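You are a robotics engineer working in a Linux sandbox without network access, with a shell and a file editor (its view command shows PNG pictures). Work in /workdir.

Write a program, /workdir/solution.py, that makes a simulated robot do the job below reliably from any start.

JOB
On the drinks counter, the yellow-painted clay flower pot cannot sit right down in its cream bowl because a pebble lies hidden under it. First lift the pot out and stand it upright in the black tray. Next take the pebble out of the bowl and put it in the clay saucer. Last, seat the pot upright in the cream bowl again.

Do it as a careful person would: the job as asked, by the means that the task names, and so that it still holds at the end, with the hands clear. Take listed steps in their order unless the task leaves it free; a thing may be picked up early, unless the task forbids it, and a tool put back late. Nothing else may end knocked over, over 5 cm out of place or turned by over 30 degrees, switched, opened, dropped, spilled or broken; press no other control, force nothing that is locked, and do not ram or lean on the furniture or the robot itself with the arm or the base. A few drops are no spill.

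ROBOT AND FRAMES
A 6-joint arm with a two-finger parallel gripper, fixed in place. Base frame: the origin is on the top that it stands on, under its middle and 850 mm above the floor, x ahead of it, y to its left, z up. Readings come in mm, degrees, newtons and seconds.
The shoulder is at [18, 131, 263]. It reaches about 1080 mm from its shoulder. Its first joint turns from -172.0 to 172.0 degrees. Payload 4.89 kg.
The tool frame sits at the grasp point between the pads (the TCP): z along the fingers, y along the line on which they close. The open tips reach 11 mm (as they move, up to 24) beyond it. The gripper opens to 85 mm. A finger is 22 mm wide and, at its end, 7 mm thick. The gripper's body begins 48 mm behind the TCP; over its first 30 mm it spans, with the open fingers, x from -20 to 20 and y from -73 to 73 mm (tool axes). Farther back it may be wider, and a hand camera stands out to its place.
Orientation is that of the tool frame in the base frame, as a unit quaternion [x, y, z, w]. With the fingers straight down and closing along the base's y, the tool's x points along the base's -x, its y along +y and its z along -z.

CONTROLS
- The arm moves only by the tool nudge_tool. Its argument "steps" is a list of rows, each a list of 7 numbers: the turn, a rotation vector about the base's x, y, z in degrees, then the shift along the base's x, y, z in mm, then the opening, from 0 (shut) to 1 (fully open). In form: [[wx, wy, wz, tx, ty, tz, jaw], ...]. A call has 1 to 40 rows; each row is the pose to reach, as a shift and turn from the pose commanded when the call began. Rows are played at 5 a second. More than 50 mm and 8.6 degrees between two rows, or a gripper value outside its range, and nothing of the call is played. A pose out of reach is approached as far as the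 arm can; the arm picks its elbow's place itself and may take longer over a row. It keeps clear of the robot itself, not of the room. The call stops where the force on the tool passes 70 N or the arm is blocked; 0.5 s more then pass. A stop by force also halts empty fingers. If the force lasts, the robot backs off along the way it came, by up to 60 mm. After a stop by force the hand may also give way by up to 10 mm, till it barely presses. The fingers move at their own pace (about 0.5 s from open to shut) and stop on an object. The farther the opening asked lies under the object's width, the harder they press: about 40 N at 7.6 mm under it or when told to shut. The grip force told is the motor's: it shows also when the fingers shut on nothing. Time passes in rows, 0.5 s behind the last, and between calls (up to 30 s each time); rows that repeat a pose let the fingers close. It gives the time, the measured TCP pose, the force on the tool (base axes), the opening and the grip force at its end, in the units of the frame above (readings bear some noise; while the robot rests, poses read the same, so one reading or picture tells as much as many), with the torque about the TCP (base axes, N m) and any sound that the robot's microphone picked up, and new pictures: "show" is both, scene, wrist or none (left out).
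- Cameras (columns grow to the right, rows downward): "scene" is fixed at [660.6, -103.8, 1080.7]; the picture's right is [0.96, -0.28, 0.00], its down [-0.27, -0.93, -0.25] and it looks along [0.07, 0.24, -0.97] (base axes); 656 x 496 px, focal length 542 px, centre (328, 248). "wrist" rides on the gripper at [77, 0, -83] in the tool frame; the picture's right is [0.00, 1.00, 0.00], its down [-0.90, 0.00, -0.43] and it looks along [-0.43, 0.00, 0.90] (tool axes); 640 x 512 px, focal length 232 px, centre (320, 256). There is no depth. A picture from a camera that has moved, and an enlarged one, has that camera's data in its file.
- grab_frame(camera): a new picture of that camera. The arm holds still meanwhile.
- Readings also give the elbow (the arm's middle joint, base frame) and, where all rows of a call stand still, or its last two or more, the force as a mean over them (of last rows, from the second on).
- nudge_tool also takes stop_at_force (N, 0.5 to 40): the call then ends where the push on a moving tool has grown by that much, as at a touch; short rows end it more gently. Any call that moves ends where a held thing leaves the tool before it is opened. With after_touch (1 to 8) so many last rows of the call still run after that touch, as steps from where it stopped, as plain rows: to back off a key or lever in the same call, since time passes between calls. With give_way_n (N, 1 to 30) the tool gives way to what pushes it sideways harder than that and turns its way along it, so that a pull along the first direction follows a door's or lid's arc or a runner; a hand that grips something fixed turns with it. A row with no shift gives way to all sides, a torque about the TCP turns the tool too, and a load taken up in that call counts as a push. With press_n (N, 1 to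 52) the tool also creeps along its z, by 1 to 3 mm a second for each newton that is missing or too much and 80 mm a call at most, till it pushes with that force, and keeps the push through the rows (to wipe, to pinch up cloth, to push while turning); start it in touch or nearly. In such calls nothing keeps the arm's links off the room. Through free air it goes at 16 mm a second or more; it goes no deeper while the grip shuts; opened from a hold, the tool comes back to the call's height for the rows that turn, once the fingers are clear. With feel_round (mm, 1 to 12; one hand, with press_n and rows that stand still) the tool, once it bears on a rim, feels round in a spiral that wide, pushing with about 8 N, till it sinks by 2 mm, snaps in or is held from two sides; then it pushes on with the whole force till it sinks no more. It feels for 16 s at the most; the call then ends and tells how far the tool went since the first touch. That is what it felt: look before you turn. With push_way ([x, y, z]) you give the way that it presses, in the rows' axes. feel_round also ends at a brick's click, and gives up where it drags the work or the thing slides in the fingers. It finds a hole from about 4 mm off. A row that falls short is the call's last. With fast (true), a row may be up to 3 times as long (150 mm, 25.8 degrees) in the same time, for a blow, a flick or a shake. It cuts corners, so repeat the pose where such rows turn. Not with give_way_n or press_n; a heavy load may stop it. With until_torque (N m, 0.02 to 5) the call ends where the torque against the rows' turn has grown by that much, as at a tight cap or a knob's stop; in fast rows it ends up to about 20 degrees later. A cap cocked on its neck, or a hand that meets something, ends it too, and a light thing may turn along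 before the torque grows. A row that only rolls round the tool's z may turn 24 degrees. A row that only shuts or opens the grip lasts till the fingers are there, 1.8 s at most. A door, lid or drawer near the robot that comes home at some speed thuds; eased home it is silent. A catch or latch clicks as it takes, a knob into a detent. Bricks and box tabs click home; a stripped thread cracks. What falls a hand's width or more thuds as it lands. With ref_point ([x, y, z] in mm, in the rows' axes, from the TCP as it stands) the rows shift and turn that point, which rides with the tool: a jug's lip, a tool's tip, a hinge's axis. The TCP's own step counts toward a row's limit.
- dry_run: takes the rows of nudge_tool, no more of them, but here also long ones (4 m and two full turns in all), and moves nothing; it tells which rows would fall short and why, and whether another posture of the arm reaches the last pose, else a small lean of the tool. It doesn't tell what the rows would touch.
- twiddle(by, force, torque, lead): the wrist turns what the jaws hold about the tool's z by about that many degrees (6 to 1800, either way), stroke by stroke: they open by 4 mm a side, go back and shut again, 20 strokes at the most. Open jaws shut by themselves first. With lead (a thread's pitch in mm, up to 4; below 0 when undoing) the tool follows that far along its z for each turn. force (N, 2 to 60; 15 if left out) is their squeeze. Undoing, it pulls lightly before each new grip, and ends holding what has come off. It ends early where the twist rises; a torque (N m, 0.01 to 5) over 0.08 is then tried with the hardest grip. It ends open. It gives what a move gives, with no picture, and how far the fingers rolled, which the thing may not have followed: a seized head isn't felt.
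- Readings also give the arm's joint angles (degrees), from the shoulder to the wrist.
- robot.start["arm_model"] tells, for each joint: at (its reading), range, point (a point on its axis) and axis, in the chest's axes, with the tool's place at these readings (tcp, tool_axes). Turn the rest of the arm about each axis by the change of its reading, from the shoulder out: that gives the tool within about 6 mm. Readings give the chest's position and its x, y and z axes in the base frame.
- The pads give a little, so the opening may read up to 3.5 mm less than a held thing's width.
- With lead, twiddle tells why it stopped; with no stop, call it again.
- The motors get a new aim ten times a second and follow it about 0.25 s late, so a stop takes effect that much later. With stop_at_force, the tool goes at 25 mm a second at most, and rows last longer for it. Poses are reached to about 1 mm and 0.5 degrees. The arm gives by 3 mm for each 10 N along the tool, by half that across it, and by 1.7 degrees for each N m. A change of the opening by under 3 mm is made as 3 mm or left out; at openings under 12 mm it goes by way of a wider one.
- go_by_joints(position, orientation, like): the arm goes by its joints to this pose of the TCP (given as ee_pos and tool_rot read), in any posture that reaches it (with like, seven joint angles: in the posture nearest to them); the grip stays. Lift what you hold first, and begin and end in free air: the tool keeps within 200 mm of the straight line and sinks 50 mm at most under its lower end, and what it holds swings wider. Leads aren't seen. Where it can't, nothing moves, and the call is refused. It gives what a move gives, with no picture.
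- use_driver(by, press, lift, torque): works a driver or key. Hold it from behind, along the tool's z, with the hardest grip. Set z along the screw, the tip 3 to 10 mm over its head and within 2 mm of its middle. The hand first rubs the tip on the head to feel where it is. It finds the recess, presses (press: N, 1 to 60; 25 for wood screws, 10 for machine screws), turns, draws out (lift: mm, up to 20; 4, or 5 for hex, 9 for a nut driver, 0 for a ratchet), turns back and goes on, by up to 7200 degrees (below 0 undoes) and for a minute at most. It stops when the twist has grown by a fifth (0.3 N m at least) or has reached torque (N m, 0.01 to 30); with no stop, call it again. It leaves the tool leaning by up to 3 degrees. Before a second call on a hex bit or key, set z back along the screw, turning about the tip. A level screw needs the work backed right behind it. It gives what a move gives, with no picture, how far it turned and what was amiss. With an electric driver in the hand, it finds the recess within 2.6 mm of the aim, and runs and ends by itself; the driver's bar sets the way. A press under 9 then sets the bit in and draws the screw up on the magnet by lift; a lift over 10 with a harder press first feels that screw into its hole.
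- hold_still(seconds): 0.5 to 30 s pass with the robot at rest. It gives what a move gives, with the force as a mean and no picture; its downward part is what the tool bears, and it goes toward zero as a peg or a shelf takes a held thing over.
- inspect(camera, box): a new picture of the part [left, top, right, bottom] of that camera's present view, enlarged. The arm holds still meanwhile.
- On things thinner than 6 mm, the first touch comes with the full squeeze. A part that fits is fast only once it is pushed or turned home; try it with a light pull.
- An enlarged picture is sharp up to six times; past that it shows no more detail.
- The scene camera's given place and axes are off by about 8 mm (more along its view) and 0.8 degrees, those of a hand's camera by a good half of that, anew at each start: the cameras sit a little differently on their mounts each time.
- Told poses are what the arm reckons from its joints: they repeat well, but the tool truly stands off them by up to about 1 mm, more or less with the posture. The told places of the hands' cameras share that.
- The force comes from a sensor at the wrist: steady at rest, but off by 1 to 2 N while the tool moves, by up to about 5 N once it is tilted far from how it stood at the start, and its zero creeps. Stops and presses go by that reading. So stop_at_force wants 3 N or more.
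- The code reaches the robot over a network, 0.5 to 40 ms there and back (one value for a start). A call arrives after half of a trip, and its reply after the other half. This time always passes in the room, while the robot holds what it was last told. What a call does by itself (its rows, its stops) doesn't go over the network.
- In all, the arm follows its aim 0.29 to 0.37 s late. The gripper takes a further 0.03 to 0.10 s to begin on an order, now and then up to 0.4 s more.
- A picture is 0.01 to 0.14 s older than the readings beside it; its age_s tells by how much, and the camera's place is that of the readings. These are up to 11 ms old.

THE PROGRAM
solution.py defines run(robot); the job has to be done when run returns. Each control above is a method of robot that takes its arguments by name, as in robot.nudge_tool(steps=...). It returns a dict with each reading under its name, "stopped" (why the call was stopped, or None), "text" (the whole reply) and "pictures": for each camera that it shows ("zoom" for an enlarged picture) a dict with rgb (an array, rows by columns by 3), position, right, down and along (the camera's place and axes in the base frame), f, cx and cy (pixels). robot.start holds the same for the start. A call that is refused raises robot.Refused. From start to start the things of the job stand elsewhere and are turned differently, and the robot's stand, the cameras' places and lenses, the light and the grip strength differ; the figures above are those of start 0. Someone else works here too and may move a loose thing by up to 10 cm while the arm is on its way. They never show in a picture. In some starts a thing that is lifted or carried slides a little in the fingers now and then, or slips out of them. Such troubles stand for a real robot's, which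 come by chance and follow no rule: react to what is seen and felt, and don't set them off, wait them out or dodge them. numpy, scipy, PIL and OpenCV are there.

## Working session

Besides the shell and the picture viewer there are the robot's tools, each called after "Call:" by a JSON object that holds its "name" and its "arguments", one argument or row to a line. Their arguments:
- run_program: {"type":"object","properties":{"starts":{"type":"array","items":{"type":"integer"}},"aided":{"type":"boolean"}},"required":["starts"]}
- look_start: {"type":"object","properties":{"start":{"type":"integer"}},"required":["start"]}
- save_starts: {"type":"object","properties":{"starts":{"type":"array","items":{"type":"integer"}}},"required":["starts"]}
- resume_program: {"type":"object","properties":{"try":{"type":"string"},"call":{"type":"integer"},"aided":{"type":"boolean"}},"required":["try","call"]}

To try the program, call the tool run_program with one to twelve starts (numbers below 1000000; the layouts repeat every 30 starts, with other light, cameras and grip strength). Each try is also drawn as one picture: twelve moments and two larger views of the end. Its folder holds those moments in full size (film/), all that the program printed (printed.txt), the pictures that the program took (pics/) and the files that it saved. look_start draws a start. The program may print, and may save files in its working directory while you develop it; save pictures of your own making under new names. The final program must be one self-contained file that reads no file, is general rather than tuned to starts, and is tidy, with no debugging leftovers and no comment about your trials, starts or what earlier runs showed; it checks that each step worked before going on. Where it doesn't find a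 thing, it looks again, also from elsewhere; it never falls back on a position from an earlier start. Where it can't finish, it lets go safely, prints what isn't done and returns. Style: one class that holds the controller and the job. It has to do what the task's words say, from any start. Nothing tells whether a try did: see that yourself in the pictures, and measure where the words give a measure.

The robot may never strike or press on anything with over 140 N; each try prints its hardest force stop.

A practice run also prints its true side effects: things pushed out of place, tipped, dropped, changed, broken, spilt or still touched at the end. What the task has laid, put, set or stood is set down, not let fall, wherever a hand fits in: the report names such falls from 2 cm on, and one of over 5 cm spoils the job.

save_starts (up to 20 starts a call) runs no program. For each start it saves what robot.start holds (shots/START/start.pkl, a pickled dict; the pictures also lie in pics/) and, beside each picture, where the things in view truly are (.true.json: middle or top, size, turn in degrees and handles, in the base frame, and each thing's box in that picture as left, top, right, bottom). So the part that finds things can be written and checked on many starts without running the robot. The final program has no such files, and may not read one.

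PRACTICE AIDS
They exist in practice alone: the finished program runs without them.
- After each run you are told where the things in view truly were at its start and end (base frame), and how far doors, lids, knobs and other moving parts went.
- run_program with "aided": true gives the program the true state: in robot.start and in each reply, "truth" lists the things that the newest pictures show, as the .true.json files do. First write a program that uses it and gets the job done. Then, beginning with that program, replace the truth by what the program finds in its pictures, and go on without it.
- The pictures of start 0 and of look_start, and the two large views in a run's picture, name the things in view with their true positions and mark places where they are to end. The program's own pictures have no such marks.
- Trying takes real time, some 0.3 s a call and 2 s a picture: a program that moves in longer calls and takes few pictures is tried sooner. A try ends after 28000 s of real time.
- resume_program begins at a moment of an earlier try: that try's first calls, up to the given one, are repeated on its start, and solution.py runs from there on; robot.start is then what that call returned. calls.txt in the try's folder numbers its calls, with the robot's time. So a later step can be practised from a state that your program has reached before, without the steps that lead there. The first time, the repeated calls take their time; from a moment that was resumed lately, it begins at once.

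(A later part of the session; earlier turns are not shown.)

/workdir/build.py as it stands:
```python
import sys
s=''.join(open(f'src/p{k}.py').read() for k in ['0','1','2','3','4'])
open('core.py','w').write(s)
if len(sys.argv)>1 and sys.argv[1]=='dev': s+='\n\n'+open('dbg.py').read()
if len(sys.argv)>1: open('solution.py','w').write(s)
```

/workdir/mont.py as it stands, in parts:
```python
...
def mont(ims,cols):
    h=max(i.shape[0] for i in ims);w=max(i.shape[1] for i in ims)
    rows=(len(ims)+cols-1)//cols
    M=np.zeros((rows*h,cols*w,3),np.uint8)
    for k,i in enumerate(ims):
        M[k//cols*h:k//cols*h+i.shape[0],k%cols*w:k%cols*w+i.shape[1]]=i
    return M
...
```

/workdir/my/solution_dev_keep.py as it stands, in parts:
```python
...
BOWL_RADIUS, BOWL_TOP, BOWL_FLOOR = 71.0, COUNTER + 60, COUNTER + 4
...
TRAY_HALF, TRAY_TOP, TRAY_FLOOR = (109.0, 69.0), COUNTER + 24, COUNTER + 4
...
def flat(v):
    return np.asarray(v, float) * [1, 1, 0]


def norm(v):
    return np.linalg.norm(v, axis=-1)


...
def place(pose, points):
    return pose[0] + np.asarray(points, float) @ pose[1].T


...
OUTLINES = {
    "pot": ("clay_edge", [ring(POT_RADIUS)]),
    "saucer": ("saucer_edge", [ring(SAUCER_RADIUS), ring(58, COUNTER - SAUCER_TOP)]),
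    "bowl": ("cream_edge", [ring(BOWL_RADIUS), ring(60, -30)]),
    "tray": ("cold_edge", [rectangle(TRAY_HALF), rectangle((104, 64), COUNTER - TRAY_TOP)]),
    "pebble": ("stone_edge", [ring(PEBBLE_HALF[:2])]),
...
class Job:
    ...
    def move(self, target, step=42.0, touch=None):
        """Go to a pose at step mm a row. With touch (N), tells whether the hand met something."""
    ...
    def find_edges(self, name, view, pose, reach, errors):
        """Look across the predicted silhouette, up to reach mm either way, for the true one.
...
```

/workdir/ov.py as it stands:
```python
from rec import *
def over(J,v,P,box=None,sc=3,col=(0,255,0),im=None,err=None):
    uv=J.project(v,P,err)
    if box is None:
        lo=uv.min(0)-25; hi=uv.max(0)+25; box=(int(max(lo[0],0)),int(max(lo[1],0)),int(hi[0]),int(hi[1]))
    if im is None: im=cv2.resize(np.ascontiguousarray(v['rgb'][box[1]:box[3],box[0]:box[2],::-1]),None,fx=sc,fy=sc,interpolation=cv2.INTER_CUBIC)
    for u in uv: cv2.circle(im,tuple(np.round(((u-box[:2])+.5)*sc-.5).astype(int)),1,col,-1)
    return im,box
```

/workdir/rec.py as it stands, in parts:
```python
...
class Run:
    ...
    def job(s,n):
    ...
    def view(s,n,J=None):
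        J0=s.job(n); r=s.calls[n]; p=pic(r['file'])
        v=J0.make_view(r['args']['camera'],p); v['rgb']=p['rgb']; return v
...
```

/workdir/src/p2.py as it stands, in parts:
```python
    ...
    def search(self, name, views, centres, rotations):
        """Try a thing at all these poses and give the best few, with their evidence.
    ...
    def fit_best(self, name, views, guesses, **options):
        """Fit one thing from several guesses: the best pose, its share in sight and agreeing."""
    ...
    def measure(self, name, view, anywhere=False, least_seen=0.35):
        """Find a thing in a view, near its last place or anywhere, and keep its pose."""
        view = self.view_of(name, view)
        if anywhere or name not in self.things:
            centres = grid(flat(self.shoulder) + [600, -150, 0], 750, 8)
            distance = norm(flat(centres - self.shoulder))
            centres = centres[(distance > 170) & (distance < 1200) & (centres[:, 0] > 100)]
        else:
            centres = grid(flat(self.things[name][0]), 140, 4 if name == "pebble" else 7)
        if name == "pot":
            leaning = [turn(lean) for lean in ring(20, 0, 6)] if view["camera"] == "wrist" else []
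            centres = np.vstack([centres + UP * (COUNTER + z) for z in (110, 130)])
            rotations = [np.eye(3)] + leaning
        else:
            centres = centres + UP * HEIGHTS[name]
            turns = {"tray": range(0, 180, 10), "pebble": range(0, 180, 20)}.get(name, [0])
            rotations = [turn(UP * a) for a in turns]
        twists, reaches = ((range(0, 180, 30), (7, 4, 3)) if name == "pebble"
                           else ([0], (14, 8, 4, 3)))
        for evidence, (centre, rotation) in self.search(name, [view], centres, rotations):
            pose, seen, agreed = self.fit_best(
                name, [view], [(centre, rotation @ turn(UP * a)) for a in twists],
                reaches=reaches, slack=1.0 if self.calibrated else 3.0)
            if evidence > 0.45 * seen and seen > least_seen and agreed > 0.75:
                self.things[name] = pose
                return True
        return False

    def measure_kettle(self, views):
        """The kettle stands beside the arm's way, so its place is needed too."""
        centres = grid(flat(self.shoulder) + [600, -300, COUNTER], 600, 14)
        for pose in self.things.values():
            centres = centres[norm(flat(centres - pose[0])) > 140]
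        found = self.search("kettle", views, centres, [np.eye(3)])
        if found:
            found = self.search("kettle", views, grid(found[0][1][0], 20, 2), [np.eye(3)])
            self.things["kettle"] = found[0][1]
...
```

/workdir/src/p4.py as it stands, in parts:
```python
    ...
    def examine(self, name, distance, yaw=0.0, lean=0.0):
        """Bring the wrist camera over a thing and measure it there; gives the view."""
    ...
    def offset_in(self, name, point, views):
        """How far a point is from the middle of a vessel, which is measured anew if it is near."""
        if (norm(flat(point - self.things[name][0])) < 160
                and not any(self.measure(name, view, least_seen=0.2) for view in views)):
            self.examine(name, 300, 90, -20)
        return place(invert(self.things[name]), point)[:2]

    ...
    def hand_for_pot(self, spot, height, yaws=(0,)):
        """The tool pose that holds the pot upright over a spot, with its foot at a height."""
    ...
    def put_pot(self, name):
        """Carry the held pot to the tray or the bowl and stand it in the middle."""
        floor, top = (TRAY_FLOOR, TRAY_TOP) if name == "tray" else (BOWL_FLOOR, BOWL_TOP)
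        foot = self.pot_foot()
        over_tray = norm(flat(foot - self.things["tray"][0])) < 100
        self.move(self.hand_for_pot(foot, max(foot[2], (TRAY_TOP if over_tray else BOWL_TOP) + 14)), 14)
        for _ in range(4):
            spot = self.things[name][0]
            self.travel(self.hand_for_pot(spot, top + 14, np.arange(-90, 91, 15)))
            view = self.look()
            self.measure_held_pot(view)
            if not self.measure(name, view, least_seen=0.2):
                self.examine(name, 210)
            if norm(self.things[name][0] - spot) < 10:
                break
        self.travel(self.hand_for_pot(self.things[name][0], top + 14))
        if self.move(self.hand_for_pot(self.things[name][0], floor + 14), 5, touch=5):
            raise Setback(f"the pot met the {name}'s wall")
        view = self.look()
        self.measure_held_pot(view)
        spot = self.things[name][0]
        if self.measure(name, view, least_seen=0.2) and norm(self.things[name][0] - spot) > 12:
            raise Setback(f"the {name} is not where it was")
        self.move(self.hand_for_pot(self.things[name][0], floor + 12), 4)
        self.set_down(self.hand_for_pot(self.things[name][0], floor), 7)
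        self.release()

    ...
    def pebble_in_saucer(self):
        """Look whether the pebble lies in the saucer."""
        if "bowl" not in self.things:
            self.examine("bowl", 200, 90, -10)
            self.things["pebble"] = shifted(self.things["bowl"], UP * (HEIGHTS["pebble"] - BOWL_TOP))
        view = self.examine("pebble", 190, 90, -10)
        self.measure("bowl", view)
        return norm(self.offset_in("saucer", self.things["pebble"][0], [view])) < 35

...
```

View /workdir/my/a.png

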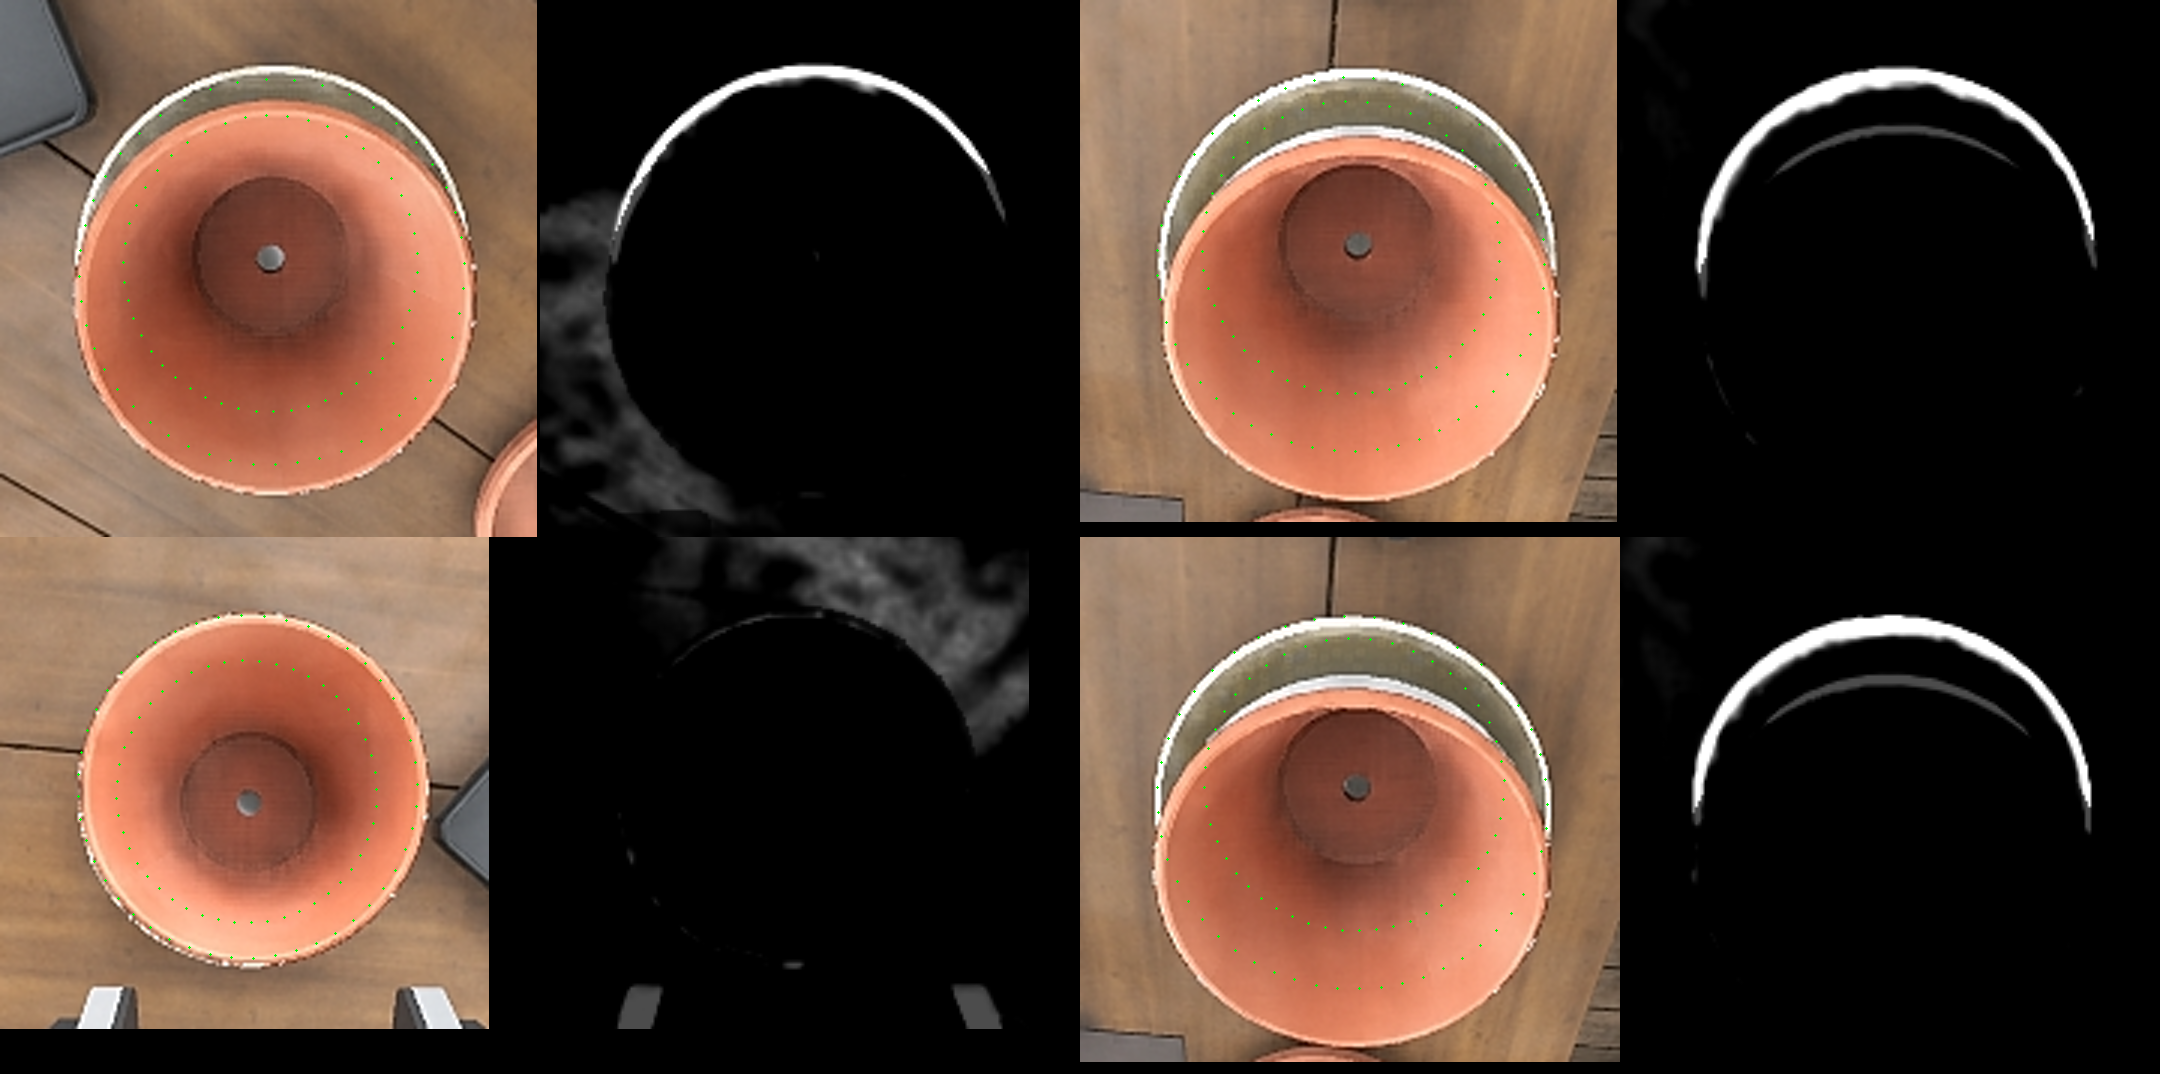

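```bash
cd /workdir && cat > moved.py <<'E'
import sys,glob,pickle,numpy as np
for d in sorted(glob.glob('runs/'+sys.argv[1]+'*')):
    try: f=open(d+'/rec.pkl','rb')
    except: continue
    last={}; out=[]; held=[]
    while True:
        try: r=pickle.load(f)
        except EOFError: break
        if r['holding']: held.append((r['holding'],r['n']))
        for k,t in r['T'].items():
            c=np.array(t['centre']) if 'centre' in t else None
            if c is None: continue
            if k in last and np.linalg.norm(c-last[k][0])>12 and not any(h==k and n>=last[k][1]-1 for h,n in held) and k!='pebble': out.append(f"{k} {last[k][0]}->{c} @{r['n']} {r['who']}")
            if k not in last or np.any(c!=last[k][0]): last[k]=(c,r['n'])
    print(d,out)
E
python3 moved.py 009; python3 moved.py 010
```

```text
runs/009_start0 ['switch [ 653. -113.   68.]->[1014. -204.  163.] @4 survey>examine', 'switch [1014. -204.  163.]->[ 653. -113.   68.] @5 survey>examine', 'switch [ 653. -113.   68.]->[1014. -204.  163.] @12 survey>examine', 'drawer [1050.   36.  -93.]->[497.  36. -93.] @12 survey>examine', 'switch [1014. -204.  163.]->[ 653. -113.   68.] @14 pot_rests_in>examine', 'drawer [497.  36. -93.]->[1050.   36.  -93.] @14 pot_rests_in>examine', 'switch [ 653. -113.   68.]->[1014. -204.  163.] @19 pick_pot', 'switch [1014. -204.  163.]->[ 653. -113.   68.] @25 put_pot', 'switch [ 653. -113.   68.]->[1014. -204.  163.] @26 put_pot', 'drawer [1050.   36.  -93.]->[497.  36. -93.] @34 put_pot>release', 'switch [1014. -204.  163.]->[ 653. -113.   68.] @40 pebble_in_saucer>examine', 'drawer [497.  36. -93.]->[1050.   36.  -93.] @40 pebble_in_saucer>examine', 'switch [ 653. -113.   68.]->[1014. -204.  163.] @48 pick_pebble', 'switch [1014. -204.  163.]->[ 653. -113.   68.] @51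 pick_pebble', 'switch [ 653. -113.   68.]->[1014. -204.  163.] @56 pebble_in_saucer>examine', 'switch [1014. -204.  163.]->[ 653. -113.   68.] @59 pick_pebble', 'switch [ 653. -113.   68.]->[1014. -204.  163.] @62 pick_pebble', 'switch [1014. -204.  163.]->[ 653. -113.   68.] @67 back_off', 'switch [ 653. -113.   68.]->[1014. -204.  163.] @74 pick_pebble', 'switch [1014. -204.  163.]->[ 653. -113.   68.] @78 back_off', 'switch [ 653. -113.   68.]->[1014. -204.  163.] @79 pebble_in_saucer>examine', 'switch [1014. -204.  163.]->[ 653. -113.   68.] @82 pick_pebble', 'switch [ 653. -113.   68.]->[1014. -204.  163.] @85 pick_pebble', 'switch [1014. -204.  163.]->[ 653. -113.   68.] @89 back_off', 'switch [ 653. -113.   68.]->[1014. -204.  163.] @90 pebble_in_saucer>examine', 'switch [1014. -204.  163.]->[ 653. -113.   68.] @93 pick_pebble', 'switch [ 653. -113.   68.]->[1014. -204.  163.] @95 pick_pebble', 'switch [1014. -204.  163.]->[ 653. -113.   68.] @100 back_off', 'switch [ 653. -113.   68.]->[1014. -204.  163.] @101 pebble_in_saucer>examine', 'switch [1014. -204.  163.]->[ 653. -113.   68.] @111 back_off', 'switch [ 653. -113.   68.]->[1014. -204.  163.] @112 pebble_in_saucer>examine', 'switch [1014. -204.  163.]->[ 653. -113.   68.] @122 back_off', 'switch [ 653. -113.   68.]->[1014. -204.  163.] @123 pebble_in_saucer>examine', 'switch [1014. -204.  163.]->[ 653. -113.   68.] @133 back_off', 'switch [ 653. -113.   68.]->[1014. -204.  163.] @134 pebble_in_saucer>examine', 'switch [1014. -204.  163.]->[ 653. -113.   68.] @145 back_off', 'switch [ 653. -113.   68.]->[1014. -204.  163.] @146 pebble_in_saucer>examine', 'switch [1014. -204.  163.]->[ 653. -113.   68.] @156 back_off']
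runs/009_start1 ['switch [703. -63.  68.]->[1064. -154.  163.] @2 survey>examine', 'switch [1064. -154.  163.]->[703. -63.  68.] @8 survey>examine', 'switch [703. -63.  68.]->[1064. -154.  163.] @12 pot_rests_in>examine', 'switch [1064. -154.  163.]->[703. -63.  68.] @24 put_pot', 'switch [703. -63.  68.]->[1064. -154.  163.] @38 pebble_in_saucer>examine', 'switch [1064. -154.  163.]->[703. -63.  68.] @51 put_pebble', 'drawer [547.  86. -93.]->[1100.   86.  -93.] @53 put_pebble', 'switch [703. -63.  68.]->[1064. -154.  163.] @87 put_pot']
runs/009_start11 ['switch [ 653. -113.   68.]->[1014. -204.  163.] @4 survey>examine', 'switch [1014. -204.  163.]->[ 653. -113.   68.] @5 survey>examine', 'switch [ 653. -113.   68.]->[1014. -204.  163.] @8 survey>examine', 'switch [1014. -204.  163.]->[ 653. -113.   68.] @10 survey>examine', 'switch [ 653. -113.   68.]->[1014. -204.  163.] @16 pot_rests_in>examine', 'switch [1014. -204.  163.]->[ 653. -113.   68.] @26 put_pot', 'switch [ 653. -113.   68.]->[1014. -204.  163.] @42 pebble_in_saucer>examine', 'switch [1014. -204.  163.]->[ 653. -113.   68.] @52 put_pebble', 'switch [ 653. -113.   68.]->[1014. -204.  163.] @114 put_back', 'switch [1014. -204.  163.]->[ 653. -113.   68.] @119 ']
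runs/009_start12 ['switch [ 381. -542.   68.]->[ 573. -861.  163.] @2 survey>examine', 'switch [ 573. -861.  163.]->[ 381. -542.   68.] @12 survey>examine', 'switch [ 381. -542.   68.]->[ 573. -861.  163.] @14 pot_rests_in>examine', 'switch [ 573. -861.  163.]->[ 381. -542.   68.] @26 put_pot', 'switch [ 381. -542.   68.]->[ 573. -861.  163.] @40 pebble_in_saucer>examine', 'switch [ 573. -861.  163.]->[ 381. -542.   68.] @52 put_pebble', 'switch [ 381. -542.   68.]->[ 573. -861.  163.] @175 put_back', 'switch [ 573. -861.  163.]->[ 381. -542.   68.] @180 ']
runs/009_start2 ['switch [ 523. -471.   68.]->[ 715. -790.  163.] @8 survey>examine', 'switch [ 715. -790.  163.]->[ 523. -471.   68.] @10 survey>examine', 'drawer [ 909. -646.  -93.]->[ 518. -255.  -93.] @10 survey>examine', 'switch [ 523. -471.   68.]->[ 715. -790.  163.] @12 pot_rests_in>examine', 'switch [ 715. -790.  163.]->[ 523. -471.   68.] @14 pot_rests_in>examine', 'drawer [ 518. -255.  -93.]->[ 909. -646.  -93.] @19 pick_pot', 'drawer [ 909. -646.  -93.]->[ 518. -255.  -93.] @24 put_pot', 'switch [ 523. -471.   68.]->[ 715. -790.  163.] @38 pebble_in_saucer>examine', 'drawer [ 518. -255.  -93.]->[ 909. -646.  -93.] @38 pebble_in_saucer>examine', 'drawer [ 909. -646.  -93.]->[ 518. -255.  -93.] @57 pick_pebble', 'drawer [ 518. -255.  -93.]->[ 909. -646.  -93.] @63 pick_pebble', 'switch [ 715. -790.  163.]->[ 523. -471.   68.] @65 put_pebble', 'drawer [ 909. -646.  -93.]->[ 518. -255.  -93.] @75 pot_rests_in>examine', 'drawer [ 518. -255.  -93.]->[ 909. -646.  -93.] @88 put_pot', 'switch [ 523. -471.   68.]->[ 715. -790.  163.] @97 pot_rests_in>examine']
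runs/009_start20 ['switch [ 752. -114.   68.]->[1114. -204.  163.] @43 pick_pebble', 'switch [1114. -204.  163.]->[ 752. -114.   68.] @51 put_pebble', 'switch [ 752. -114.   68.]->[1114. -204.  163.] @83 pot_rests_in>examine', 'switch [1114. -204.  163.]->[ 752. -114.   68.] @85 pot_rests_in>examine']
runs/009_start29 ['switch [ 752. -114.   68.]->[1114. -204.  163.] @8 survey>examine', 'switch [1114. -204.  163.]->[ 752. -114.   68.] @9 survey>examine', 'switch [ 752. -114.   68.]->[1114. -204.  163.] @14 pot_rests_in>examine', 'switch [1114. -204.  163.]->[ 752. -114.   68.] @16 pot_rests_in>examine', 'switch [ 752. -114.   68.]->[1114. -204.  163.] @40 pebble_in_saucer>examine', 'drawer [597.  36. -93.]->[1150.   36.  -93.] @43 pebble_in_saucer>examine', 'switch [1114. -204.  163.]->[ 752. -114.   68.] @53 put_pebble', 'drawer [1150.   36.  -93.]->[597.  36. -93.] @64 pot_rests_in>examine', 'drawer [597.  36. -93.]->[1150.   36.  -93.] @77 put_pot', 'switch [ 752. -114.   68.]->[1114. -204.  163.] @85 pot_rests_in>examine']
runs/009_start3 ['switch [752. -64.  68.]->[1114. -154.  163.] @8 survey>examine', 'switch [1114. -154.  163.]->[752. -64.  68.] @10 survey>examine', 'drawer [1150.   86.  -93.]->[597.  86. -93.] @15 pot_rests_in>examine', 'switch [752. -64.  68.]->[1114. -154.  163.] @40 pebble_in_saucer>examine', 'drawer [597.  86. -93.]->[1150.   86.  -93.] @40 pebble_in_saucer>examine', 'switch [1114. -154.  163.]->[752. -64.  68.] @50 put_pebble', 'switch [752. -64.  68.]->[1114. -154.  163.] @103 pot_rests_in>examine', 'drawer [1150.   86.  -93.]->[597.  86. -93.] @106 pot_rests_in>examine', 'switch [1114. -154.  163.]->[752. -64.  68.] @107 ']
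runs/009_start4 ['dial [ 695. -445.  425.]->[ 805. -445.  425.] @33 pot_rests_in>examine', 'dial [ 805. -445.  425.]->[ 695. -445.  425.] @35 pot_rests_in>examine', 'dial [ 695. -445.  425.]->[ 805. -445.  425.] @61 pot_rests_in>examine', 'dial [ 805. -445.  425.]->[ 695. -445.  425.] @63 pot_rests_in>examine']
runs/009_start6 ['switch [ 752. -114.   68.]->[1114. -204.  163.] @2 survey>examine', 'switch [1114. -204.  163.]->[ 752. -114.   68.] @8 survey>examine', 'switch [ 752. -114.   68.]->[1114. -204.  163.] @9 survey>examine', 'switch [1114. -204.  163.]->[ 752. -114.   68.] @10 survey>examine', 'switch [ 752. -114.   68.]->[1114. -204.  163.] @14 pot_rests_in>examine', 'switch [1114. -204.  163.]->[ 752. -114.   68.] @26 put_pot', 'drawer [1150.   36.  -93.]->[597.  36. -93.] @36 pot_rests_in>examine', 'switch [ 752. -114.   68.]->[1114. -204.  163.] @40 pebble_in_saucer>examine', 'switch [1114. -204.  163.]->[ 752. -114.   68.] @54 put_pebble', 'switch [ 752. -114.   68.]->[1114. -204.  163.] @80 put_back']
runs/009_start7 ['drawer [597.  36. -93.]->[1150.   36.  -93.] @8 survey>examine', 'drawer [1150.   36.  -93.]->[597.  36. -93.] @10 survey>examine', 'drawer [597.  36. -93.]->[1150.   36.  -93.] @51 put_pebble', 'drawer [1150.   36.  -93.]->[597.  36. -93.] @79 pot_rests_in>examine']
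runs/009_start8 []
runs/010_start0 ['switch [ 653. -113.   68.]->[1014. -204.  163.] @7 survey>examine', 'switch [1014. -204.  163.]->[ 653. -113.   68.] @9 survey>examine', 'switch [ 653. -113.   68.]->[1014. -204.  163.] @10 survey>examine', 'drawer [1050.   36.  -93.]->[497.  36. -93.] @12 survey>examine', 'switch [1014. -204.  163.]->[ 653. -113.   68.] @14 pot_rests_in>examine', 'drawer [497.  36. -93.]->[1050.   36.  -93.] @14 pot_rests_in>examine', 'switch [ 653. -113.   68.]->[1014. -204.  163.] @19 pick_pot', 'drawer [1050.   36.  -93.]->[497.  36. -93.] @21 pick_pot', 'drawer [497.  36. -93.]->[1050.   36.  -93.] @23 pick_pot', 'switch [1014. -204.  163.]->[ 653. -113.   68.] @25 put_pot', 'switch [ 653. -113.   68.]->[1014. -204.  163.] @26 put_pot', 'switch [1014. -204.  163.]->[ 653. -113.   68.] @34 put_pot>release', 'drawer [1050.   36.  -93.]->[497.  36. -93.] @34 put_pot>release', 'switch [ 653. -113.   68.]->[1014. -204.  163.] @35 pot_rests_in>examine', 'switch [1014. -204.  163.]->[ 653. -113.   68.] @40 pebble_in_saucer>examine', 'drawer [497.  36. -93.]->[1050.   36.  -93.] @40 pebble_in_saucer>examine', 'switch [ 653. -113.   68.]->[1014. -204.  163.] @48 pick_pebble', 'switch [1014. -204.  163.]->[ 653. -113.   68.] @51 pick_pebble', 'switch [ 653. -113.   68.]->[1014. -204.  163.] @56 pebble_in_saucer>examine', 'switch [1014. -204.  163.]->[ 653. -113.   68.] @59 pick_pebble', 'switch [ 653. -113.   68.]->[1014. -204.  163.] @62 pick_pebble', 'switch [1014. -204.  163.]->[ 653. -113.   68.] @65 pick_pebble', 'switch [ 653. -113.   68.]->[1014. -204.  163.] @67 put_pebble', 'switch [1014. -204.  163.]->[ 653. -113.   68.] @76 pot_rests_in>examine', 'switch [ 653. -113.   68.]->[1014. -204.  163.] @77 pot_rests_in>examine', 'switch [1014. -204.  163.]->[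 653. -113.   68.] @82 pick_pot', 'switch [ 653. -113.   68.]->[1014. -204.  163.] @84 pick_pot', 'switch [1014. -204.  163.]->[ 653. -113.   68.] @89 put_pot', 'switch [ 653. -113.   68.]->[1014. -204.  163.] @93 put_pot', 'switch [1014. -204.  163.]->[ 653. -113.   68.] @98 put_pot>release']
runs/010_start11 ['switch [ 653. -113.   68.]->[1014. -204.  163.] @7 survey>examine', 'switch [1014. -204.  163.]->[ 653. -113.   68.] @9 survey>examine', 'switch [ 653. -113.   68.]->[1014. -204.  163.] @10 survey>examine', 'switch [1014. -204.  163.]->[ 653. -113.   68.] @12 survey>examine', 'switch [ 653. -113.   68.]->[1014. -204.  163.] @16 pot_rests_in>examine', 'switch [1014. -204.  163.]->[ 653. -113.   68.] @26 put_pot', 'switch [ 653. -113.   68.]->[1014. -204.  163.] @42 pebble_in_saucer>examine', 'switch [1014. -204.  163.]->[ 653. -113.   68.] @53 back_off', 'switch [ 653. -113.   68.]->[1014. -204.  163.] @56 pebble_in_saucer>examine', 'switch [1014. -204.  163.]->[ 653. -113.   68.] @59 pick_pebble', 'switch [ 653. -113.   68.]->[1014. -204.  163.] @62 pick_pebble', 'switch [1014. -204.  163.]->[ 653. -113.   68.] @65 pick_pebble', 'switch [ 653. -113.   68.]->[1014. -204.  163.] @76 pick_pebble', 'switch [1014. -204.  163.]->[ 653. -113.   68.] @79 pick_pebble', 'switch [ 653. -113.   68.]->[1014. -204.  163.] @84 pebble_in_saucer>examine', 'switch [1014. -204.  163.]->[ 653. -113.   68.] @87 pick_pebble', 'switch [ 653. -113.   68.]->[1014. -204.  163.] @90 pick_pebble', 'switch [1014. -204.  163.]->[ 653. -113.   68.] @93 pick_pebble', 'switch [ 653. -113.   68.]->[1014. -204.  163.] @95 put_pebble', 'switch [1014. -204.  163.]->[ 653. -113.   68.] @105 pot_rests_in>examine', 'switch [ 653. -113.   68.]->[1014. -204.  163.] @118 put_pot', 'switch [1014. -204.  163.]->[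 653. -113.   68.] @127 pot_rests_in>examine']
runs/010_start12 ['switch [ 381. -542.   68.]->[ 573. -861.  163.] @2 survey>examine', 'switch [ 573. -861.  163.]->[ 381. -542.   68.] @9 survey>examine', 'switch [ 381. -542.   68.]->[ 573. -861.  163.] @10 survey>examine', 'switch [ 573. -861.  163.]->[ 381. -542.   68.] @12 survey>examine', 'switch [ 381. -542.   68.]->[ 573. -861.  163.] @14 pot_rests_in>examine', 'switch [ 573. -861.  163.]->[ 381. -542.   68.] @26 put_pot', 'switch [ 381. -542.   68.]->[ 573. -861.  163.] @40 pebble_in_saucer>examine', 'switch [ 573. -861.  163.]->[ 381. -542.   68.] @64 pot_rests_in>examine', 'switch [ 381. -542.   68.]->[ 573. -861.  163.] @77 put_pot', 'switch [ 573. -861.  163.]->[ 381. -542.   68.] @85 pot_rests_in>examine']
runs/010_start13 ['switch [ 703. -113.   68.]->[1064. -204.  163.] @39 pebble_in_saucer>examine', 'switch [1064. -204.  163.]->[ 703. -113.   68.] @52 put_pebble', 'drawer [547.  36. -93.]->[1100.   36.  -93.] @53 put_pebble', 'coaster [ 705.  -80. -111.]->[ 608.  -81. -111.] @55 put_pebble', 'coaster [ 608.  -81. -111.]->[ 705.  -80. -111.] @58 put_pebble>release', 'switch [ 703. -113.   68.]->[1064. -204.  163.] @61 pot_rests_in>examine', 'switch [1064. -204.  163.]->[ 703. -113.   68.] @62 pot_rests_in>examine', 'switch [ 703. -113.   68.]->[1064. -204.  163.] @83 pot_rests_in>examine', 'drawer [1100.   36.  -93.]->[547.  36. -93.] @86 pot_rests_in>examine', 'switch [1064. -204.  163.]->[ 703. -113.   68.] @87 ']
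runs/010_start14 ['switch [ 452. -542.   68.]->[ 644. -861.  163.] @2 survey>examine', 'switch [ 644. -861.  163.]->[ 452. -542.   68.] @10 survey>examine', 'switch [ 452. -542.   68.]->[ 644. -861.  163.] @14 pot_rests_in>examine', 'switch [ 644. -861.  163.]->[ 452. -542.   68.] @26 put_pot', 'switch [ 452. -542.   68.]->[ 644. -861.  163.] @40 pebble_in_saucer>examine', 'switch [ 644. -861.  163.]->[ 452. -542.   68.] @53 put_pebble', 'switch [ 452. -542.   68.]->[ 644. -861.  163.] @63 pot_rests_in>examine', 'switch [ 644. -861.  163.]->[ 452. -542.   68.] @64 pot_rests_in>examine', 'switch [ 452. -542.   68.]->[ 644. -861.  163.] @77 put_pot']
runs/010_start15 []
runs/010_start16 ['switch [ 381. -542.   68.]->[ 573. -861.  163.] @2 survey>examine', 'switch [ 573. -861.  163.]->[ 381. -542.   68.] @11 survey>examine', 'drawer [ 768. -717.  -93.]->[ 377. -326.  -93.] @11 survey>examine', 'switch [ 381. -542.   68.]->[ 573. -861.  163.] @13 pot_rests_in>examine', 'drawer [ 377. -326.  -93.]->[ 768. -717.  -93.] @18 pick_pot', 'switch [ 573. -861.  163.]->[ 381. -542.   68.] @25 put_pot', 'drawer [ 768. -717.  -93.]->[ 377. -326.  -93.] @25 put_pot', 'switch [ 381. -542.   68.]->[ 573. -861.  163.] @39 pebble_in_saucer>examine', 'drawer [ 377. -326.  -93.]->[ 768. -717.  -93.] @39 pebble_in_saucer>examine', 'switch [ 573. -861.  163.]->[ 381. -542.   68.] @52 put_pebble', 'switch [ 381. -542.   68.]->[ 573. -861.  163.] @61 pot_rests_in>examine', 'drawer [ 768. -717.  -93.]->[ 377. -326.  -93.] @61 pot_rests_in>examine', 'switch [ 573. -861.  163.]->[ 381. -542.   68.] @62 pot_rests_in>examine', 'switch [ 381. -542.   68.]->[ 573. -861.  163.] @75 put_pot', 'drawer [ 377. -326.  -93.]->[ 768. -717.  -93.] @75 put_pot', 'drawer [ 768. -717.  -93.]->[ 377. -326.  -93.] @86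 pot_rests_in>examine']
runs/010_start17 ['switch [ 703. -113.   68.]->[1064. -204.  163.] @13 pot_rests_in>examine', 'drawer [1100.   36.  -93.]->[547.  36. -93.] @16 pot_rests_in>examine', 'switch [1064. -204.  163.]->[ 703. -113.   68.] @18 pick_pot', 'switch [ 703. -113.   68.]->[1064. -204.  163.] @24 put_pot', 'switch [1064. -204.  163.]->[ 703. -113.   68.] @25 put_pot', 'switch [ 703. -113.   68.]->[1064. -204.  163.] @39 pebble_in_saucer>examine', 'drawer [547.  36. -93.]->[1100.   36.  -93.] @40 pebble_in_saucer>examine', 'switch [1064. -204.  163.]->[ 703. -113.   68.] @52 put_pebble', 'switch [ 703. -113.   68.]->[1064. -204.  163.] @62 pot_rests_in>examine', 'switch [1064. -204.  163.]->[ 703. -113.   68.] @63 pot_rests_in>examine', 'drawer [1100.   36.  -93.]->[547.  36. -93.] @66 pot_rests_in>examine', 'switch [ 703. -113.   68.]->[1064. -204.  163.] @76 put_pot', 'switch [1064. -204.  163.]->[ 703. -113.   68.] @84 put_pot>release', 'switch [ 703. -113.   68.]->[1064. -204.  163.] @85 pot_rests_in>examine']
runs/010_start18 ['switch [ 802. -114.   68.]->[1164. -204.  163.] @10 survey>examine', 'drawer [647.  36. -93.]->[1200.   36.  -93.] @10 survey>examine', 'drawer [1200.   36.  -93.]->[647.  36. -93.] @12 survey>examine', 'switch [1164. -204.  163.]->[ 802. -114.   68.] @14 pot_rests_in>examine', 'drawer [647.  36. -93.]->[1200.   36.  -93.] @53 put_pebble', 'switch [ 802. -114.   68.]->[1164. -204.  163.] @60 pebble_in_saucer>examine', 'switch [1164. -204.  163.]->[ 802. -114.   68.] @62 pot_rests_in>examine', 'drawer [1200.   36.  -93.]->[647.  36. -93.] @62 pot_rests_in>examine']
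runs/010_start19 ['switch [ 452. -471.   68.]->[ 644. -790.  163.] @2 survey>examine', 'switch [ 644. -790.  163.]->[ 452. -471.   68.] @9 survey>examine', 'switch [ 452. -471.   68.]->[ 644. -790.  163.] @10 survey>examine', 'switch [ 644. -790.  163.]->[ 452. -471.   68.] @12 survey>examine', 'drawer [ 839. -646.  -93.]->[ 447. -255.  -93.] @12 survey>examine', 'switch [ 452. -471.   68.]->[ 644. -790.  163.] @14 pot_rests_in>examine', 'drawer [ 447. -255.  -93.]->[ 839. -646.  -93.] @14 pot_rests_in>examine', 'drawer [ 839. -646.  -93.]->[ 447. -255.  -93.] @19 pick_pot', 'drawer [ 447. -255.  -93.]->[ 839. -646.  -93.] @25 put_pot', 'switch [ 644. -790.  163.]->[ 452. -471.   68.] @26 put_pot', 'drawer [ 839. -646.  -93.]->[ 447. -255.  -93.] @26 put_pot', 'switch [ 452. -471.   68.]->[ 644. -790.  163.] @40 pebble_in_saucer>examine', 'drawer [ 447. -255.  -93.]->[ 839. -646.  -93.] @40 pebble_in_saucer>examine', 'drawer [ 839. -646.  -93.]->[ 447. -255.  -93.] @42 pebble_in_saucer>examine', 'drawer [ 447. -255.  -93.]->[ 839. -646.  -93.] @53 put_pebble', 'switch [ 644. -790.  163.]->[ 452. -471.   68.] @60 pebble_in_saucer>examine', 'switch [ 452. -471.   68.]->[ 644. -790.  163.] @62 pot_rests_in>examine', 'drawer [ 839. -646.  -93.]->[ 447. -255.  -93.] @62 pot_rests_in>examine', 'switch [ 644. -790.  163.]->[ 452. -471.   68.] @63 pot_rests_in>examine', 'switch [ 452. -471.   68.]->[ 644. -790.  163.] @76 put_pot', 'drawer [ 447. -255.  -93.]->[ 839. -646.  -93.] @76 put_pot', 'drawer [ 839. -646.  -93.]->[ 447. -255.  -93.] @79 put_pot', 'drawer [ 447. -255.  -93.]->[ 839. -646.  -93.] @84 put_pot>release', 'switch [ 644. -790.  163.]->[ 452. -471.   68.] @85 pot_rests_in>examine', 'switch [ 452. -471.   68.]->[ 644. -790.  163.] @87 pot_rests_in>examine']
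runs/010_start21 ['switch [1064. -204.  163.]->[ 703. -113.   68.] @11 survey>examine', 'switch [ 703. -113.   68.]->[1064. -204.  163.] @13 pot_rests_in>examine', 'switch [1064. -204.  163.]->[ 703. -113.   68.] @25 put_pot', 'switch [ 703. -113.   68.]->[1064. -204.  163.] @39 pebble_in_saucer>examine', 'switch [1064. -204.  163.]->[ 703. -113.   68.] @52 put_pebble', 'switch [ 703. -113.   68.]->[1064. -204.  163.] @62 pot_rests_in>examine', 'switch [1064. -204.  163.]->[ 703. -113.   68.] @63 pot_rests_in>examine', 'switch [ 703. -113.   68.]->[1064. -204.  163.] @76 put_pot']
runs/010_start6 ['switch [ 752. -114.   68.]->[1114. -204.  163.] @2 survey>examine', 'switch [1114. -204.  163.]->[ 752. -114.   68.] @9 survey>examine', 'switch [ 752. -114.   68.]->[1114. -204.  163.] @13 pot_rests_in>examine', 'switch [1114. -204.  163.]->[ 752. -114.   68.] @25 put_pot', 'drawer [1150.   36.  -93.]->[597.  36. -93.] @35 pot_rests_in>examine', 'switch [ 752. -114.   68.]->[1114. -204.  163.] @39 pebble_in_saucer>examine', 'switch [1114. -204.  163.]->[ 752. -114.   68.] @52 put_pebble', 'switch [ 752. -114.   68.]->[1114. -204.  163.] @62 pot_rests_in>examine', 'switch [1114. -204.  163.]->[ 752. -114.   68.] @63 pot_rests_in>examine', 'switch [ 752. -114.   68.]->[1114. -204.  163.] @76 put_pot']
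```

```bash
cd /workdir && sed -i "s/and k!='pebble'/and k in('pot','tray','saucer','bowl')/" moved.py && python3 - <<'E'
import re
def sub(f,a,b):
    s=open(f).read(); assert s.count(a)==1,(f,a,s.count(a)); open(f,'w').write(s.replace(a,b))
sub('src/p2.py','''                self.things[name] = pose
                return True
        return False
''','''                self.things[name] = pose
                return True
        return name in self.things and self.confirm(name, view, least_seen)

    def confirm(self, name, view, least_seen):
        """Whether a thing's outline, even if its colours are hidden, is still at its last place."""
        pose, seen, agreed = self.fit_best(name, [view], [self.things[name]], reaches=(8, 4, 3))
        if seen < least_seen or agreed < 0.9:
            return False
        self.things[name] = pose
        return True
''')
sub('src/p4.py','self.examine(name, 300, 90, -20)','self.examine(name, 260, 0, 20)')
sub('src/p4.py','''        over_tray = norm(flat(foot - self.things["tray"][0])) < 100
        self.move(self.hand_for_pot(foot, max(foot[2], (TRAY_TOP if over_tray else BOWL_TOP) + 14)), 14)
''','''        self.move(self.hand_for_pot(foot, max(foot[2], BOWL_TOP + 14)), 14)
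''')
sub('src/p4.py','[view])) < 35','[view])) < 45')
E
grep -h "measure pebble" runs/010*/log.txt runs/009*/log.txt | python3 -c "
import sys,re,collections
S=collections.defaultdict(list)
for l in sys.stdin:
    m=re.search(r'measure pebble (\w) (True|False)',l); a=[float(x) for x in re.findall(r'a(\d\.\d\d)',l)]
    S[m[1],m[2]].append(max(a) if a else -1)
for k,v in S.items(): print(k,len(v),sorted(v)[:40])
"; grep -h "measure pebble" runs/010*/log.txt | grep -v "ERR \[[ -]*[0-9.]* *[ -]*[0-9.]* *-0\.[0-9]\]" | cut -c1-150
```

```text
('w', 'True') 109 [0.75, 0.75, 0.77, 0.77, 0.79, 0.79, 0.81, 0.81, 0.83, 0.83, 0.83, 0.85, 0.85, 0.85, 0.85, 0.85, 0.85, 0.85, 0.85, 0.85, 0.85, 0.88, 0.88, 0.88, 0.88, 0.88, 0.88, 0.88, 0.9, 0.9, 0.9, 0.9, 0.9, 0.9, 0.9, 0.9, 0.9, 0.9, 0.92, 0.92]
   [75] measure pebble w True [1108.1   81.1   45.6] yaw -8 ERR [-0.9 -0.9 -2.4] tilt 0 yaw -9.0 s1.00a0.38 s1.00a0.40 s1.00a0.65 s1.00a0.81  
   [103] measure pebble w True [1111.4   79.7   45.7] yaw 158 ERR [ 0.4 -2.3 -2.3] tilt 0 yaw -24.0 s1.00a0.44 s1.00a0.54 s1.00a0.75 s1.00a0.96  
   [62] measure pebble w True [ 879.2 -643.9   45.6] yaw 121 ERR [ 0.2  1.1 -2.4] tilt 0 yaw -56.0 s1.00a0.69 s1.00a0.44 s1.00a0.46 s1.00a0.75  
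   [60] measure pebble w True [1005.4  -51.3   45.7] yaw -69 ERR [-0.6 -0.3 -2.3] tilt 0 yaw -67.0 s1.00a0.27 s1.00a0.25 s1.00a0.40 s1.00a0.94  
   [61] measure pebble w True [ 854.  -677.4   45.6] yaw 123 ERR [-2.  -0.4 -2.4] tilt 0 yaw -60.0 s1.00a0.52 s1.00a0.44 s1.00a0.40 s1.00a0.83  
   [74] measure pebble w True [964.9  12.2  45.5] yaw 99 ERR [-3.1 -0.8 -2.5] tilt 0 yaw -79.0 s1.00a0.48 s1.00a0.19 s1.00a0.56 s1.00a0.90  
   [60] measure pebble w True [ 796.1 -704.3   45.5] yaw 116 ERR [-1.9  1.7 -2.5] tilt 0 yaw -62.0 s1.00a0.38 s1.00a0.35 s1.00a0.56 s1.00a0.85  
   [61] measure pebble w True [1001.3   37.2   45.6] yaw 110 ERR [-1.7  0.2 -2.4] tilt 0 yaw -68.0 s1.00a0.21 s1.00a0.25 s1.00a0.33 s1.00a0.83  
   [61] measure pebble w True [1102.7  147.3   45.5] yaw 165 ERR [-1.3 -0.7 -2.5] tilt 0 yaw -16.0 s1.00a0.52 s1.00a0.38 s1.00a0.52 s1.00a0.85  
   [61] measure pebble w True [ 901.2 -635.2   45.6] yaw -51 ERR [ 0.2 -0.2 -2.4] tilt 0 yaw -52.0 s1.00a0.46 s1.00a0.48 s1.00a0.52 s1.00a0.79  
   [61] measure pebble w True [993.6 154.6  45.7] yaw 123 ERR [-0.4 -1.4 -2.3] tilt 0 yaw -53.0 ev1.15,0.38,0.36 s1.00a1.00  
   [61] measure pebble w True [1064.4  128.    45.6] yaw -9 ERR [-0.6 -2.  -2.4] tilt 0 yaw -10.0 ev1.23,0.55,0.38 s1.00a1.00  
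```

```bash
cd /workdir && python3 build.py && cat > t12.py <<'E'
from ov import *
import sys
ims=[]
for run,n in (('010_start0',75),('010_start12',62),('010_start14',61),('010_start19',61),('010_start17',61),('010_start11',85)):
    R=Run(run); J=R.job(n+1); J.calibrated=True; v=R.view(n)
    P=J.things['pebble']
    im,b=over(J,v,place(P,OUTLINES['pebble'][1][0]),sc=4)
    pts,nor,ed,_=J.find_edges('pebble',v,P,3,None)
    for u in ed: cv2.circle(im,tuple(np.round(((u-b[:2])+.5)*4-.5).astype(int)),1,(255,0,0),-1)
    ims.append(im)
    c=cv2.resize(np.clip(100+80*v['stone_edge'],0,255)[b[1]:b[3],b[0]:b[2]].astype(np.uint8),None,fx=4,fy=4); ims.append(cv2.cvtColor(c,cv2.COLOR_GRAY2BGR))
    print(run,len(pts))
cv2.imwrite('my/a.png',mont(ims,4))
E
python3 t12.py
```

```text
010_start0 40
010_start12 42
010_start14 41
010_start19 39
010_start17 40
010_start11 48
```

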